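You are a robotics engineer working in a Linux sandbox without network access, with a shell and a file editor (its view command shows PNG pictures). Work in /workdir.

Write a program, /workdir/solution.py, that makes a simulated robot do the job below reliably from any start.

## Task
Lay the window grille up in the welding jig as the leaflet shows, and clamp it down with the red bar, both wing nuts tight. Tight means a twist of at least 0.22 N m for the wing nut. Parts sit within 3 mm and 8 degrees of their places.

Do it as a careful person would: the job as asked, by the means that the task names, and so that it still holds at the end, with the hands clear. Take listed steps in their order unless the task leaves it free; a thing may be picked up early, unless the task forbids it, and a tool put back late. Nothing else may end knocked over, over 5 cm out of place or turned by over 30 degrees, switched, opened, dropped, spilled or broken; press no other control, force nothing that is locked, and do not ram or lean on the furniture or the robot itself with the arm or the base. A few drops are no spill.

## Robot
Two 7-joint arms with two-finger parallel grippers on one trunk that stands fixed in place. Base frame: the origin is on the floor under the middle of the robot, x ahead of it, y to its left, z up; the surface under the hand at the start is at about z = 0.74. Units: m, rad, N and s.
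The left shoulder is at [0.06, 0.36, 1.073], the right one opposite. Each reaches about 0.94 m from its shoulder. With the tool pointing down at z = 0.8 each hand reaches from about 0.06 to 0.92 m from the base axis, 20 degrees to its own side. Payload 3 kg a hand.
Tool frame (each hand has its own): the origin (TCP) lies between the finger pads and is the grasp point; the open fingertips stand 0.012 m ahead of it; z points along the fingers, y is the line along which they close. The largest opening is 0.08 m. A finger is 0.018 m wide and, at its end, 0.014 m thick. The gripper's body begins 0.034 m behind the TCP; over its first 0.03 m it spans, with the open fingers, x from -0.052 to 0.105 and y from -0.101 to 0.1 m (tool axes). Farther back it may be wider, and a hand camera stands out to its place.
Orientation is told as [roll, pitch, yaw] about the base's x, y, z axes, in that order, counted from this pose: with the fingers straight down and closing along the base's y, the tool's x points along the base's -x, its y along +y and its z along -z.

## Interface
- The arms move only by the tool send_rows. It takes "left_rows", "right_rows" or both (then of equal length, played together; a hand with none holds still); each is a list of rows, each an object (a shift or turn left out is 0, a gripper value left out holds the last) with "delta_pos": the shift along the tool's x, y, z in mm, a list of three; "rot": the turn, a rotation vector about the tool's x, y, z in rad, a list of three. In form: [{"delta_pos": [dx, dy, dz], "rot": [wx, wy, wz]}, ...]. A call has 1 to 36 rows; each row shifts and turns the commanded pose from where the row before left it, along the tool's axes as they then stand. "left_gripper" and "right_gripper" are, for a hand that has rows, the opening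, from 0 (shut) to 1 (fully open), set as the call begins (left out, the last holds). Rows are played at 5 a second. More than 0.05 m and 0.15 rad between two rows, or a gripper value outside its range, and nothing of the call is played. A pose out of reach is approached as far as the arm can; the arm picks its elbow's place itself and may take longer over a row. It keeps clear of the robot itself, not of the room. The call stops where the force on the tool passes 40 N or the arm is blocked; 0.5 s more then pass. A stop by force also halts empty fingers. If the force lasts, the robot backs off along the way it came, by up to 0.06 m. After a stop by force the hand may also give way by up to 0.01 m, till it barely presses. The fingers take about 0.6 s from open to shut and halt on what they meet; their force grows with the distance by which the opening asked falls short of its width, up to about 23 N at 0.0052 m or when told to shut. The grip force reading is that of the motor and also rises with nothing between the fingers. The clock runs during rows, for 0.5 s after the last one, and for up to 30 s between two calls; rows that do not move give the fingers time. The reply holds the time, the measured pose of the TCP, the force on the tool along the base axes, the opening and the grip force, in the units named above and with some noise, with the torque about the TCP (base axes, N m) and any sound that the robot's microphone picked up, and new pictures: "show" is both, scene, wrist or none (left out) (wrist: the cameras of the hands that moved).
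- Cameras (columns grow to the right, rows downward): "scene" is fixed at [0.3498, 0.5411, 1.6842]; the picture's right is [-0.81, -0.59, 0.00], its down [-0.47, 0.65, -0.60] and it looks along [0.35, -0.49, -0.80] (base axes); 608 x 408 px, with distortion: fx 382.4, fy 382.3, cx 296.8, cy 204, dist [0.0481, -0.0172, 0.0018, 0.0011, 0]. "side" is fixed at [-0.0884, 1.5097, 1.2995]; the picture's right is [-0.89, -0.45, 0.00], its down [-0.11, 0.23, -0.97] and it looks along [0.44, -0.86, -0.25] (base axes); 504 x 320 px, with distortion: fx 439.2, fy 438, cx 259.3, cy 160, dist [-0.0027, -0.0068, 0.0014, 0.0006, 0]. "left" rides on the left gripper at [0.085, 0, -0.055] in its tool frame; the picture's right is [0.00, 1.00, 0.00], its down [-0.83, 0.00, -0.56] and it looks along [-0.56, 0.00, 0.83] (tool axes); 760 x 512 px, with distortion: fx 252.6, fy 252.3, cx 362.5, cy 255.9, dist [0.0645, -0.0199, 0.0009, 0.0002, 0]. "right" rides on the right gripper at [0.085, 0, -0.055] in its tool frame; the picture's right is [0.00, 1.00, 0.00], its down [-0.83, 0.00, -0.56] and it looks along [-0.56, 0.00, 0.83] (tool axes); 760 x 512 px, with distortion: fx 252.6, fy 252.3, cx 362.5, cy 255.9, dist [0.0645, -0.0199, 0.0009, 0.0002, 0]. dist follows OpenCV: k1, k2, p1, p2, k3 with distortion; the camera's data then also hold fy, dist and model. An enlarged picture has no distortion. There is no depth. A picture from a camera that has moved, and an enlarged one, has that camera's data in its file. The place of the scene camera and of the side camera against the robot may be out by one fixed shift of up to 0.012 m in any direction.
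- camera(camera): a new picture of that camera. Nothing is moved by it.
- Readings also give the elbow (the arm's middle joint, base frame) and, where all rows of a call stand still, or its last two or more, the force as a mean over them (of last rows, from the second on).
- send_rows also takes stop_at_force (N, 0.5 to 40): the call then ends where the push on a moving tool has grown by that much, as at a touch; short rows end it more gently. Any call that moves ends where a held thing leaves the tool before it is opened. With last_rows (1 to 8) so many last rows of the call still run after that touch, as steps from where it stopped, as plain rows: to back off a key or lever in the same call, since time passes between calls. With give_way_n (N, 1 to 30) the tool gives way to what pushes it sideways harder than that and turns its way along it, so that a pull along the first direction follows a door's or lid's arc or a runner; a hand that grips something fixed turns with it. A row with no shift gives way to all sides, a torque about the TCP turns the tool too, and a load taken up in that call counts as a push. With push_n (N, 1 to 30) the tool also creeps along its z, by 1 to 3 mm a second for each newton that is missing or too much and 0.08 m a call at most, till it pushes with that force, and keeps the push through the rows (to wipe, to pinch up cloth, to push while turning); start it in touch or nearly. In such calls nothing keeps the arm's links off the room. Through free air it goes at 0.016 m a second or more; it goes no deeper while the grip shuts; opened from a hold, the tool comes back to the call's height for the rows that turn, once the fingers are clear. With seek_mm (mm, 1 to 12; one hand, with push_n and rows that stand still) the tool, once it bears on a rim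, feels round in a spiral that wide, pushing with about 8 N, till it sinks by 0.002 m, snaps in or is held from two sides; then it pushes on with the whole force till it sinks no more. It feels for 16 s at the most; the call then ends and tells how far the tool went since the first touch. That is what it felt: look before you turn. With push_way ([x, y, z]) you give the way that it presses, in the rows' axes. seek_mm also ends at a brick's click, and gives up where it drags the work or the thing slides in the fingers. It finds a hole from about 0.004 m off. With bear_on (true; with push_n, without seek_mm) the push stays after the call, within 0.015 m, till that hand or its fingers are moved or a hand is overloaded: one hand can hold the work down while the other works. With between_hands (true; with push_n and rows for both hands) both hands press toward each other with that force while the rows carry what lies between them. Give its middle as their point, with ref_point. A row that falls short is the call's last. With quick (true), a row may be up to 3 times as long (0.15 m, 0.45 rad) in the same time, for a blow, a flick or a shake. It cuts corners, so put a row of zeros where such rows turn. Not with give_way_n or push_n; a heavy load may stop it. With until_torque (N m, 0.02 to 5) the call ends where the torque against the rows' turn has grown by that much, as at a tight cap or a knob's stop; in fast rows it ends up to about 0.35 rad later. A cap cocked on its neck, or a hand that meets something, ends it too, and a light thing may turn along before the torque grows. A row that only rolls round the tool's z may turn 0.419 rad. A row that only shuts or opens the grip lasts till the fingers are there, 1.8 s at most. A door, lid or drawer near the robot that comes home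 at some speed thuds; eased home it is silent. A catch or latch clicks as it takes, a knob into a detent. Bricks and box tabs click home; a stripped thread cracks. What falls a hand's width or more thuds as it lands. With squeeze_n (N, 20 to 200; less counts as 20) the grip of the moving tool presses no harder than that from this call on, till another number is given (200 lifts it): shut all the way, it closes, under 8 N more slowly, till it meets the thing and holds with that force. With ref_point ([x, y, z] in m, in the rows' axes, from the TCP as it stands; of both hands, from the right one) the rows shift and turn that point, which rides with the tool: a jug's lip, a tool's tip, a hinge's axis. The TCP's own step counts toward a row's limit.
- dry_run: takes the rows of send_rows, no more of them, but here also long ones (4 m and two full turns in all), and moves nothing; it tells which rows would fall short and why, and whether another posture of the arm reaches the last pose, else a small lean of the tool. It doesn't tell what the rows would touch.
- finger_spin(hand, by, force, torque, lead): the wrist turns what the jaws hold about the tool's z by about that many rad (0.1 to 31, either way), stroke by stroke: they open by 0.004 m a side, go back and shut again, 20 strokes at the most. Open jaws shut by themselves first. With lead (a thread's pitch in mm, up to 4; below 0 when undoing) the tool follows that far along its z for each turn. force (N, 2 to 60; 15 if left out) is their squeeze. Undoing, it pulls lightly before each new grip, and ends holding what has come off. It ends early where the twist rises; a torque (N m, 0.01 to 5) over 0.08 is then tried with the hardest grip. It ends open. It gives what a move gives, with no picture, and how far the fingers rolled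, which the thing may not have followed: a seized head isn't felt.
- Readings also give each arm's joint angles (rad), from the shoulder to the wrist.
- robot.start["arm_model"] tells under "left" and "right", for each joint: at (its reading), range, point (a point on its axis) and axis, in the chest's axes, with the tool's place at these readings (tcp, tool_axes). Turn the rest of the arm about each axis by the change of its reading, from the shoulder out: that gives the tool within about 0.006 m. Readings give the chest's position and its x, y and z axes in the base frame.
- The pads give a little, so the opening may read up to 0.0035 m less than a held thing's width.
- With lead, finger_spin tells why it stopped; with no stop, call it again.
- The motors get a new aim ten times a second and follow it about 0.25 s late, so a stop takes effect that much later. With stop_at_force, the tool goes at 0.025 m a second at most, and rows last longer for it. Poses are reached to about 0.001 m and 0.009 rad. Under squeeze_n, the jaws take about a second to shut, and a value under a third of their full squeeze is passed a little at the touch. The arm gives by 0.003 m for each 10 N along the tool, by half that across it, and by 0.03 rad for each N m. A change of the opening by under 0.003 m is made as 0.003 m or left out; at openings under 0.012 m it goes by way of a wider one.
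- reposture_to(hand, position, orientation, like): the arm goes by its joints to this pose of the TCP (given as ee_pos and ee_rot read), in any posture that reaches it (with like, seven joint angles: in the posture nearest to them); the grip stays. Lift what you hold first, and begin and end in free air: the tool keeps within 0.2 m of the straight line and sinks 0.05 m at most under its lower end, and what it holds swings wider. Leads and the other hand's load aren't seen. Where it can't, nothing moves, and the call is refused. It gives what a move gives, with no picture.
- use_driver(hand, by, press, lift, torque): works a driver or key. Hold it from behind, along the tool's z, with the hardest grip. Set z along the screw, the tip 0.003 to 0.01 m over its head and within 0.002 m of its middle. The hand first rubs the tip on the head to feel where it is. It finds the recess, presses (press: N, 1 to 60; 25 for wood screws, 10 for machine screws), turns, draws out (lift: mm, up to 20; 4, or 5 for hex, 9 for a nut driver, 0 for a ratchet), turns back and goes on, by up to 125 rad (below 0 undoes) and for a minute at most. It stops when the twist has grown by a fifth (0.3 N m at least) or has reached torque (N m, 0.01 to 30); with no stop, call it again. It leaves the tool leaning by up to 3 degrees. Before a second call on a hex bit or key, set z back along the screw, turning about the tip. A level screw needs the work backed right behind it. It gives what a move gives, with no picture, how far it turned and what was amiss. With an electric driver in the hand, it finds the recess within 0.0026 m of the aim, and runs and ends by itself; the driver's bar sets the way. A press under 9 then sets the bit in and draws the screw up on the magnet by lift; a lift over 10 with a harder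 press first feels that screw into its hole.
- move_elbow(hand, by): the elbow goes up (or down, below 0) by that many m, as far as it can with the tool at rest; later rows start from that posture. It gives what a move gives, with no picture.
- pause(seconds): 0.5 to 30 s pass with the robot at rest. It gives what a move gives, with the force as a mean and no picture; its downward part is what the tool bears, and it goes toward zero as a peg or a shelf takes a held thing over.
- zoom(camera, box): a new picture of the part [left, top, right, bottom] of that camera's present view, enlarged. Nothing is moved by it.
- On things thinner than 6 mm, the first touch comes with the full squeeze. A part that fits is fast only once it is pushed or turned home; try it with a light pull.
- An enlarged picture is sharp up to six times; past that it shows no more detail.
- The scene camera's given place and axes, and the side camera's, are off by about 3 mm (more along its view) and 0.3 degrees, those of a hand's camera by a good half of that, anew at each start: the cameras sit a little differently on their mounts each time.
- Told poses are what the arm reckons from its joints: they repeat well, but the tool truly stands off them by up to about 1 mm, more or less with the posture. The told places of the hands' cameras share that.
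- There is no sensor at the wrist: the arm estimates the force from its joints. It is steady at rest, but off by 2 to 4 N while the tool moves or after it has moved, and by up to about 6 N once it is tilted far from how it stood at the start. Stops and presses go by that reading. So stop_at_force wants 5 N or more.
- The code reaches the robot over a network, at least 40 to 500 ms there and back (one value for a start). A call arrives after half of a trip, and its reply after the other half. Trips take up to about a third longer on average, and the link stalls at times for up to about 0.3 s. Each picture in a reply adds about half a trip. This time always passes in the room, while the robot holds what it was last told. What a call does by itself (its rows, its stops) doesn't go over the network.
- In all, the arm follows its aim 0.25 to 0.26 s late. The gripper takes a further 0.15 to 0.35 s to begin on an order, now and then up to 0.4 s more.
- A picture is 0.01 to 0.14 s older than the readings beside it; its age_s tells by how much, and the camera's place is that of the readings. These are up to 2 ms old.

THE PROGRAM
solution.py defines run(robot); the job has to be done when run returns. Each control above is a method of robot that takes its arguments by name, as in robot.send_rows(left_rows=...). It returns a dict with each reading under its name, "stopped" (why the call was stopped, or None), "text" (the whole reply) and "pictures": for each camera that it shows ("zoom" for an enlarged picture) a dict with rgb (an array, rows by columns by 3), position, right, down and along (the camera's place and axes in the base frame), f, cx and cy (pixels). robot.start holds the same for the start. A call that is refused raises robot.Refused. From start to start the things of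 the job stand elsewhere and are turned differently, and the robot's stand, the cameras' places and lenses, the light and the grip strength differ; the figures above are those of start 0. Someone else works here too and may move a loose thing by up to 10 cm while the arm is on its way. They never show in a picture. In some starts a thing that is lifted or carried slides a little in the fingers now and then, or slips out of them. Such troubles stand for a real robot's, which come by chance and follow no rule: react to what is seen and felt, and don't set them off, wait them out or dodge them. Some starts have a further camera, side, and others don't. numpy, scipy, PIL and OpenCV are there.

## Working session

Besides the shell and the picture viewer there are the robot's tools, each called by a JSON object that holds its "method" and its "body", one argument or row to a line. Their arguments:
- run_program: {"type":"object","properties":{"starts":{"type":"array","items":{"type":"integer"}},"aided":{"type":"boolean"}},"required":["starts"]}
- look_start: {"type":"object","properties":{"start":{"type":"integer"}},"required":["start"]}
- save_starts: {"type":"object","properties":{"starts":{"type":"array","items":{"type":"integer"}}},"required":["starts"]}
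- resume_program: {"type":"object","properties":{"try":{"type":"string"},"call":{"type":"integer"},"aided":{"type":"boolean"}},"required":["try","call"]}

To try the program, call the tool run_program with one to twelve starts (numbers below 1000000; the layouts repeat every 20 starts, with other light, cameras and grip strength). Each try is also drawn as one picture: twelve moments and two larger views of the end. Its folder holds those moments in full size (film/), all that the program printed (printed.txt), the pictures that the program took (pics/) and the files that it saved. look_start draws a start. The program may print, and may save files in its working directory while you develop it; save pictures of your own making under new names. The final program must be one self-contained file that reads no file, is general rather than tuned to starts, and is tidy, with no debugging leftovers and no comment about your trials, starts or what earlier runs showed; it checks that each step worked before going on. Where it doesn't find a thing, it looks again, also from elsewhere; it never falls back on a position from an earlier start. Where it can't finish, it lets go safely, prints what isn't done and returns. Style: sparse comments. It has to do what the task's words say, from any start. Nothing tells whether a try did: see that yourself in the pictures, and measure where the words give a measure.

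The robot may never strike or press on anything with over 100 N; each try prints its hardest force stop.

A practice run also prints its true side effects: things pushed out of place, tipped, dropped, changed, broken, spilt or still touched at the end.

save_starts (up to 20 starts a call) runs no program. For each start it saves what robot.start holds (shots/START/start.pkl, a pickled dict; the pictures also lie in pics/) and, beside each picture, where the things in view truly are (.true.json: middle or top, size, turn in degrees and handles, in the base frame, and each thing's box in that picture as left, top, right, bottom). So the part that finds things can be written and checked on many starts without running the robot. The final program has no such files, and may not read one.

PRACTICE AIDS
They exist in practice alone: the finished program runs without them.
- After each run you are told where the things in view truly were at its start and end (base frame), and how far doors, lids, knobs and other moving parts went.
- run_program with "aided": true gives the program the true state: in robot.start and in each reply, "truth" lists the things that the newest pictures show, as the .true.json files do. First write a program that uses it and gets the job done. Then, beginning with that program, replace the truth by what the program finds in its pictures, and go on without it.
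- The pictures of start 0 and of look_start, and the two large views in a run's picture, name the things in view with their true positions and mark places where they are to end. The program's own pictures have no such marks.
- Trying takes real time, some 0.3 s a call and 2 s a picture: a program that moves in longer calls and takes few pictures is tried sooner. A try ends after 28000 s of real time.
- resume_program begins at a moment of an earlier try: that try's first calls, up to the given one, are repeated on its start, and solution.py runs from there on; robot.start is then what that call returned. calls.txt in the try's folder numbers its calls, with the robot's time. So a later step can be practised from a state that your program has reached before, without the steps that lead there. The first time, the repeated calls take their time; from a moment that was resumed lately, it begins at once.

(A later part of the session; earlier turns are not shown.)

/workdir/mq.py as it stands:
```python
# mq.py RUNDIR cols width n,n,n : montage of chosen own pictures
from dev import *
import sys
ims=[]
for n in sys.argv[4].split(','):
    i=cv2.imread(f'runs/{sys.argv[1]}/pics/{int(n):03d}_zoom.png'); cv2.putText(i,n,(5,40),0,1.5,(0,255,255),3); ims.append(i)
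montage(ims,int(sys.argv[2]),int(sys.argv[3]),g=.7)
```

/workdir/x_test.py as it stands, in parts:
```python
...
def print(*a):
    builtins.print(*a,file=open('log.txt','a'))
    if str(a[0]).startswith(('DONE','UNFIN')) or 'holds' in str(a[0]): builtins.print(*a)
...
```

View /workdir/runs/060_start255/film.png

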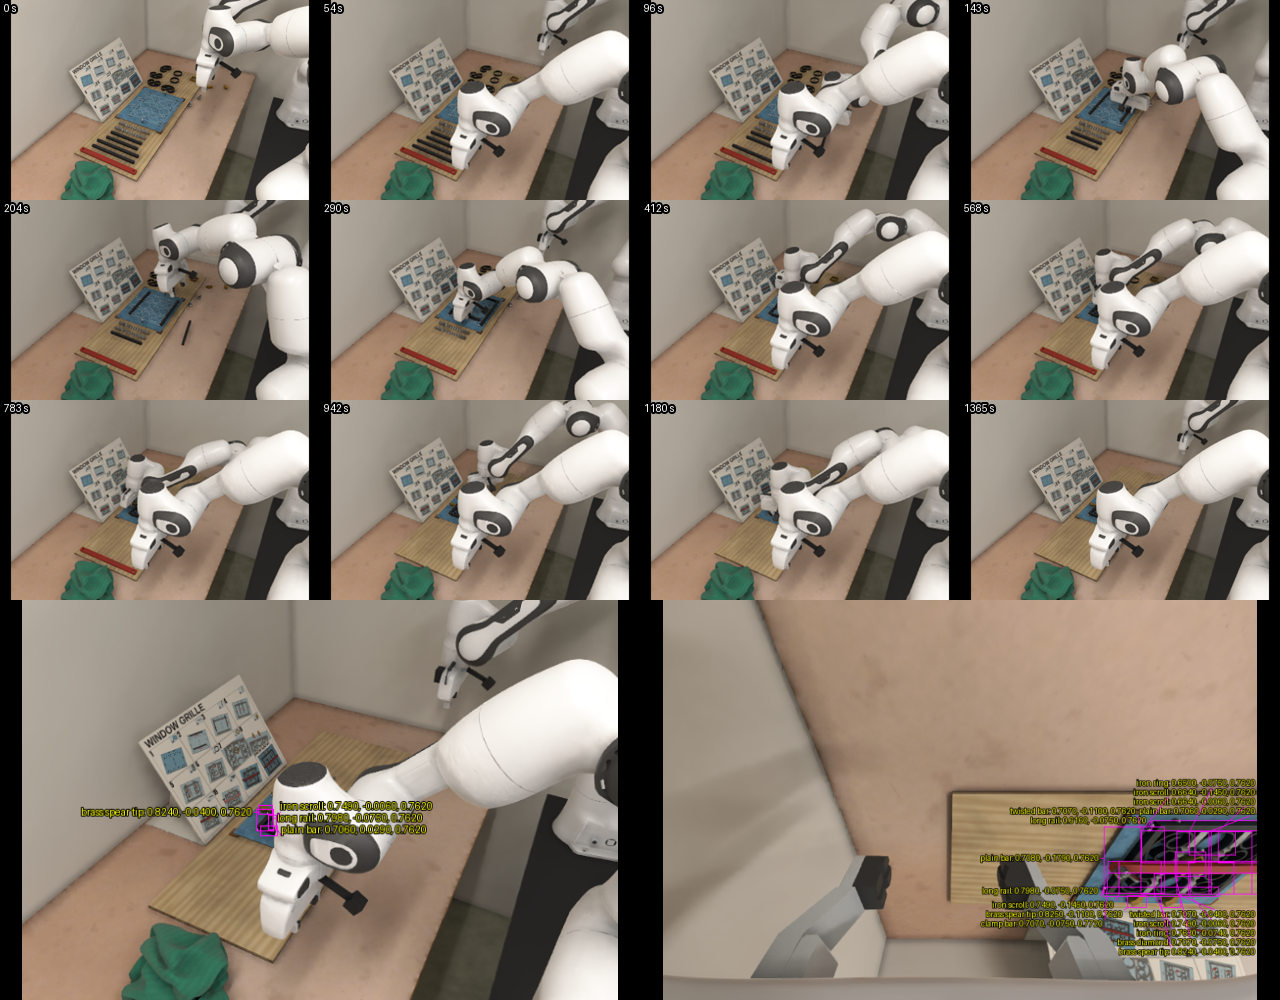

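```bash
cd /workdir; export OMP_NUM_THREADS=1; awk '$1>=312 && $1<=331' runs/060_start255/calls.txt | tr '\n' ';'; echo; awk '$1>=380 && $1<=394' runs/060_start240/calls.txt | tr '\n' ';'; python mq.py 060_start255 3 480 349,357,359,365,367,385; cat > solution.py <<'EOF'
def run(robot):
    print(robot.start['text'][-900:])
    robot.camera(camera='scene')
    robot.camera(camera='right')
EOF
```

```text
312 717.7 s send_rows;313 717.8 s zoom;314 719.7 s send_rows;315 721.8 s send_rows;316 723.8 s send_rows;317 726.1 s send_rows;318 732.4 s send_rows;319 732.5 s zoom;320 734.2 s send_rows;321 734.4 s zoom;322 735.6 s send_rows;323 740.4 s send_rows;324 742.5 s send_rows;325 744.5 s send_rows;326 747.0 s send_rows;327 751.2 s send_rows;328 754.8 s send_rows;329 755.0 s zoom;330 759.2 s send_rows;331 763.5 s send_rows;
380 999.4 s send_rows;381 999.6 s zoom;382 1003.8 s send_rows;383 1004.0 s zoom;384 1006.6 s send_rows;385 1008.7 s send_rows;386 1010.9 s send_rows;387 1012.0 s send_rows;388 1014.5 s send_rows;389 1017.0 s send_rows;390 1020.0 s send_rows;391 1020.3 s zoom;392 1024.3 s send_rows;393 1024.5 s zoom;394 1027.1 s send_rows;
```

View /workdir/v/a.png

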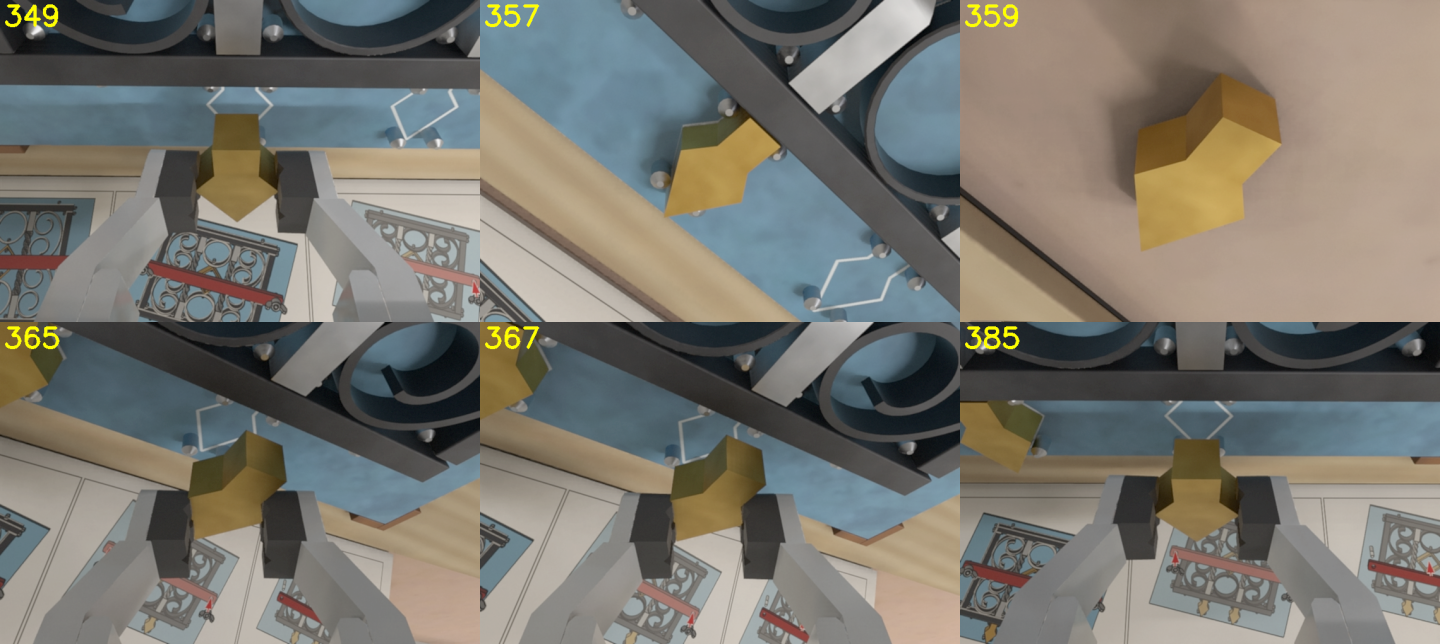

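{"method": "resume_program", "body": {
  "try": "060_start255",
  "call": 322
}}

```text
start 255: the program ran to its end; ended at 736 s after 2 calls; force stops 0; side effects: grille spear1 is still touched; picture: runs/061_start255/film.png
truly, at the start (base frame, m): long rail middle [0.725, 0.251, 0.756], turned -90.0 degrees; long rail middle [0.725, 0.287, 0.756], turned -90.0 degrees; plain bar middle [0.725, 0.179, 0.756], turned -90.0 degrees; plain bar middle [0.725, 0.215, 0.756], turned -90.0 degrees; twisted bar middle [0.725, 0.107, 0.756], turned -90.0 degrees; twisted bar middle [0.725, 0.143, 0.756], turned -90.0 degrees; iron scroll middle [0.823, -0.285, 0.756], turned -90.0 degrees; iron scroll middle [0.851, -0.367, 0.756], turned -88.0 degrees; iron scroll middle [0.834, -0.469, 0.756], turned 157.0 degrees; iron scroll middle [0.719, -0.273, 0.756], turned 87.0 degrees; iron ring middle [0.723, -0.371, 0.756], turned -90.0 degrees; iron ring middle [0.737, -0.452, 0.756], turned 129.0 degrees; brass diamond middle [0.622, -0.438, 0.756], turned -51.0 degrees; brass spear tip middle [0.426, -0.456, 0.746], turned 33.0 degrees; brass spear tip middle [0.518, -0.412, 0.746], turned -62.0 degrees; clamp bar middle [0.725, 0.327, 0.754], turned -90.0 degrees
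truly, at the end (base frame, m): long rail middle [0.798, -0.075, 0.762], turned -180.0 degrees; long rail middle [0.616, -0.075, 0.762], turned -180.0 degrees; plain bar middle [0.706, 0.029, 0.762], turned 90.0 degrees; plain bar middle [0.708, -0.179, 0.762], turned 90.0 degrees; twisted bar middle [0.707, -0.11, 0.762], turned 90.0 degrees; twisted bar middle [0.707, -0.04, 0.762], turned -90.0 degrees; iron scroll middle [0.664, -0.006, 0.762], turned -90.0 degrees; iron scroll middle [0.749, -0.006, 0.762], turned -90.0 degrees; iron scroll middle [0.664, -0.145, 0.762], turned 91.0 degrees; iron scroll middle [0.749, -0.144, 0.762], turned 90.0 degrees; iron ring middle [0.65, -0.075, 0.762], turned -127.0 degrees; iron ring middle [0.764, -0.074, 0.762], turned 92.0 degrees; brass diamond middle [0.706, -0.075, 0.762], turned 0.0 degrees; brass spear tip middle [0.825, -0.11, 0.762], turned -90.0 degrees; brass spear tip middle [0.822, -0.041, 0.782], turned -90.0 degrees; clamp bar middle [0.725, 0.327, 0.754], turned -90.0 degrees
time: 735.6
left_ee_pos: [0.4827, 0.366, 0.9563]
left_ee_rot: [0.002, -0.002, -0.005]
left_force: [-1.6, 0.4, -1.5]
left_torque: [-0.38, 0.07, 0.05]
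left_width: 0.08
left_grasp_force: 0.1
left_joint angles: [0.211, -0.197, -0.23, 2.618, -0.072, 0.716, 0.033]
left_elbow: [0.08, 0.3751, 1.399]
right_ee_pos: [0.8232, -0.0389, 0.795]
right_ee_rot: [-0.012, -0.133, 0.541]
right_force: [-0.8, 0.4, -0.5]
right_torque: [-0.12, -0.04, 0.0]
right_width: 0.0198
right_grasp_force: 22.0
right_joint angles: [0.45, 1.382, -0.157, 0.565, 0.178, 1.066, -0.187]
right_elbow: [0.3589, -0.23, 1.0521]
right hand out of reach, approached as far as the arm can: row 1 (row 1: the arm is stretched; short by 0.003 m and 0.0 rad)
right joints allow a turn about the tool's z of: [2.269, -3.491]
chest position: [-0.0001, -0.0001, 1.073]
chest axes: [[1.0, 0.0, 0.0], [0.0, 1.0, 0.0], [0.0, 0.0, 1.0]]
```

```bash
cd /workdir; cp bak/solution_059.py solution.py; cmp solution.py runs/060_start255/solution.py && cmp solution.py runs/059_start242/solution.py && echo "identical to the ten tries' program"; python -c "import solution; print(callable(solution.run))"; grep -n "open(\|pickle\|truth\|imwrite\|imread\|np.load\|np.save\|TODO\|debug" solution.py; awk 'length>120' solution.py | wc -l; grep -n "^\s*#" solution.py | cut -c1-150; grep -n "print(" solution.py | cut -c1-130; cat runs/059_*/printed.txt runs/060_*/printed.txt | grep -c slipped; grep -l slipped runs/059_*/printed.txt runs/060_*/printed.txt; cat runs/059_*/printed.txt runs/060_*/printed.txt | grep -o "holds [0-9.]*" | sort | sed -n '1p;$p'
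```

```text
identical to the ten tries' program
True
0
24:# ---------------------------------------------------------------- poses
88:# ---------------------------------------------------------------- shapes
267:# The leaflet's steps, in order: the part and its places (x, y, z in mm, yaw in degrees) in the jig.
310:# ---------------------------------------------------------------- vision
471:# ---------------------------------------------------------------- finding things
741:    # From above, a nut on its side looks the same whichever wing it rests on.
969:# ---------------------------------------------------------------- arms
1055:    # -- kinematics
1108:    # -- motion
1147:    # -- camera
1195:# ---------------------------------------------------------------- planning
1426:    # From a grip on the clamp's middle, the hand has to step ahead for its camera to see a hole or a stud.
1565:# ---------------------------------------------------------------- the job
1594:    # -- moving about
1674:    # -- looking
1788:            # The holes are out of sight now, so along the bar the measure from before the grip holds.
1792:    # -- handling parts
1965:            # A narrow view from this far off lines up with the jig, but is too coarse to correct the arm by.
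2102:        print(f'the {arm.name} wing nut holds {twist:.2f} N m')
2237:                print(f'{mishap}; trying again')
2259:                print(f'{mishap}; trying again')
2291:        print('The grille is laid up and clamped, and both wing nuts are tight.')
2293:        print(f'Not finished: {trouble}. Not done: {job.left_to_do()}.')
2297:        print(f'The hands are not clear: {trouble}.')
8
runs/059_start242/printed.txt
runs/059_start249/printed.txt
runs/059_start250/printed.txt
runs/060_start240/printed.txt
runs/060_start255/printed.txt
holds 0.33
holds 1.04
```

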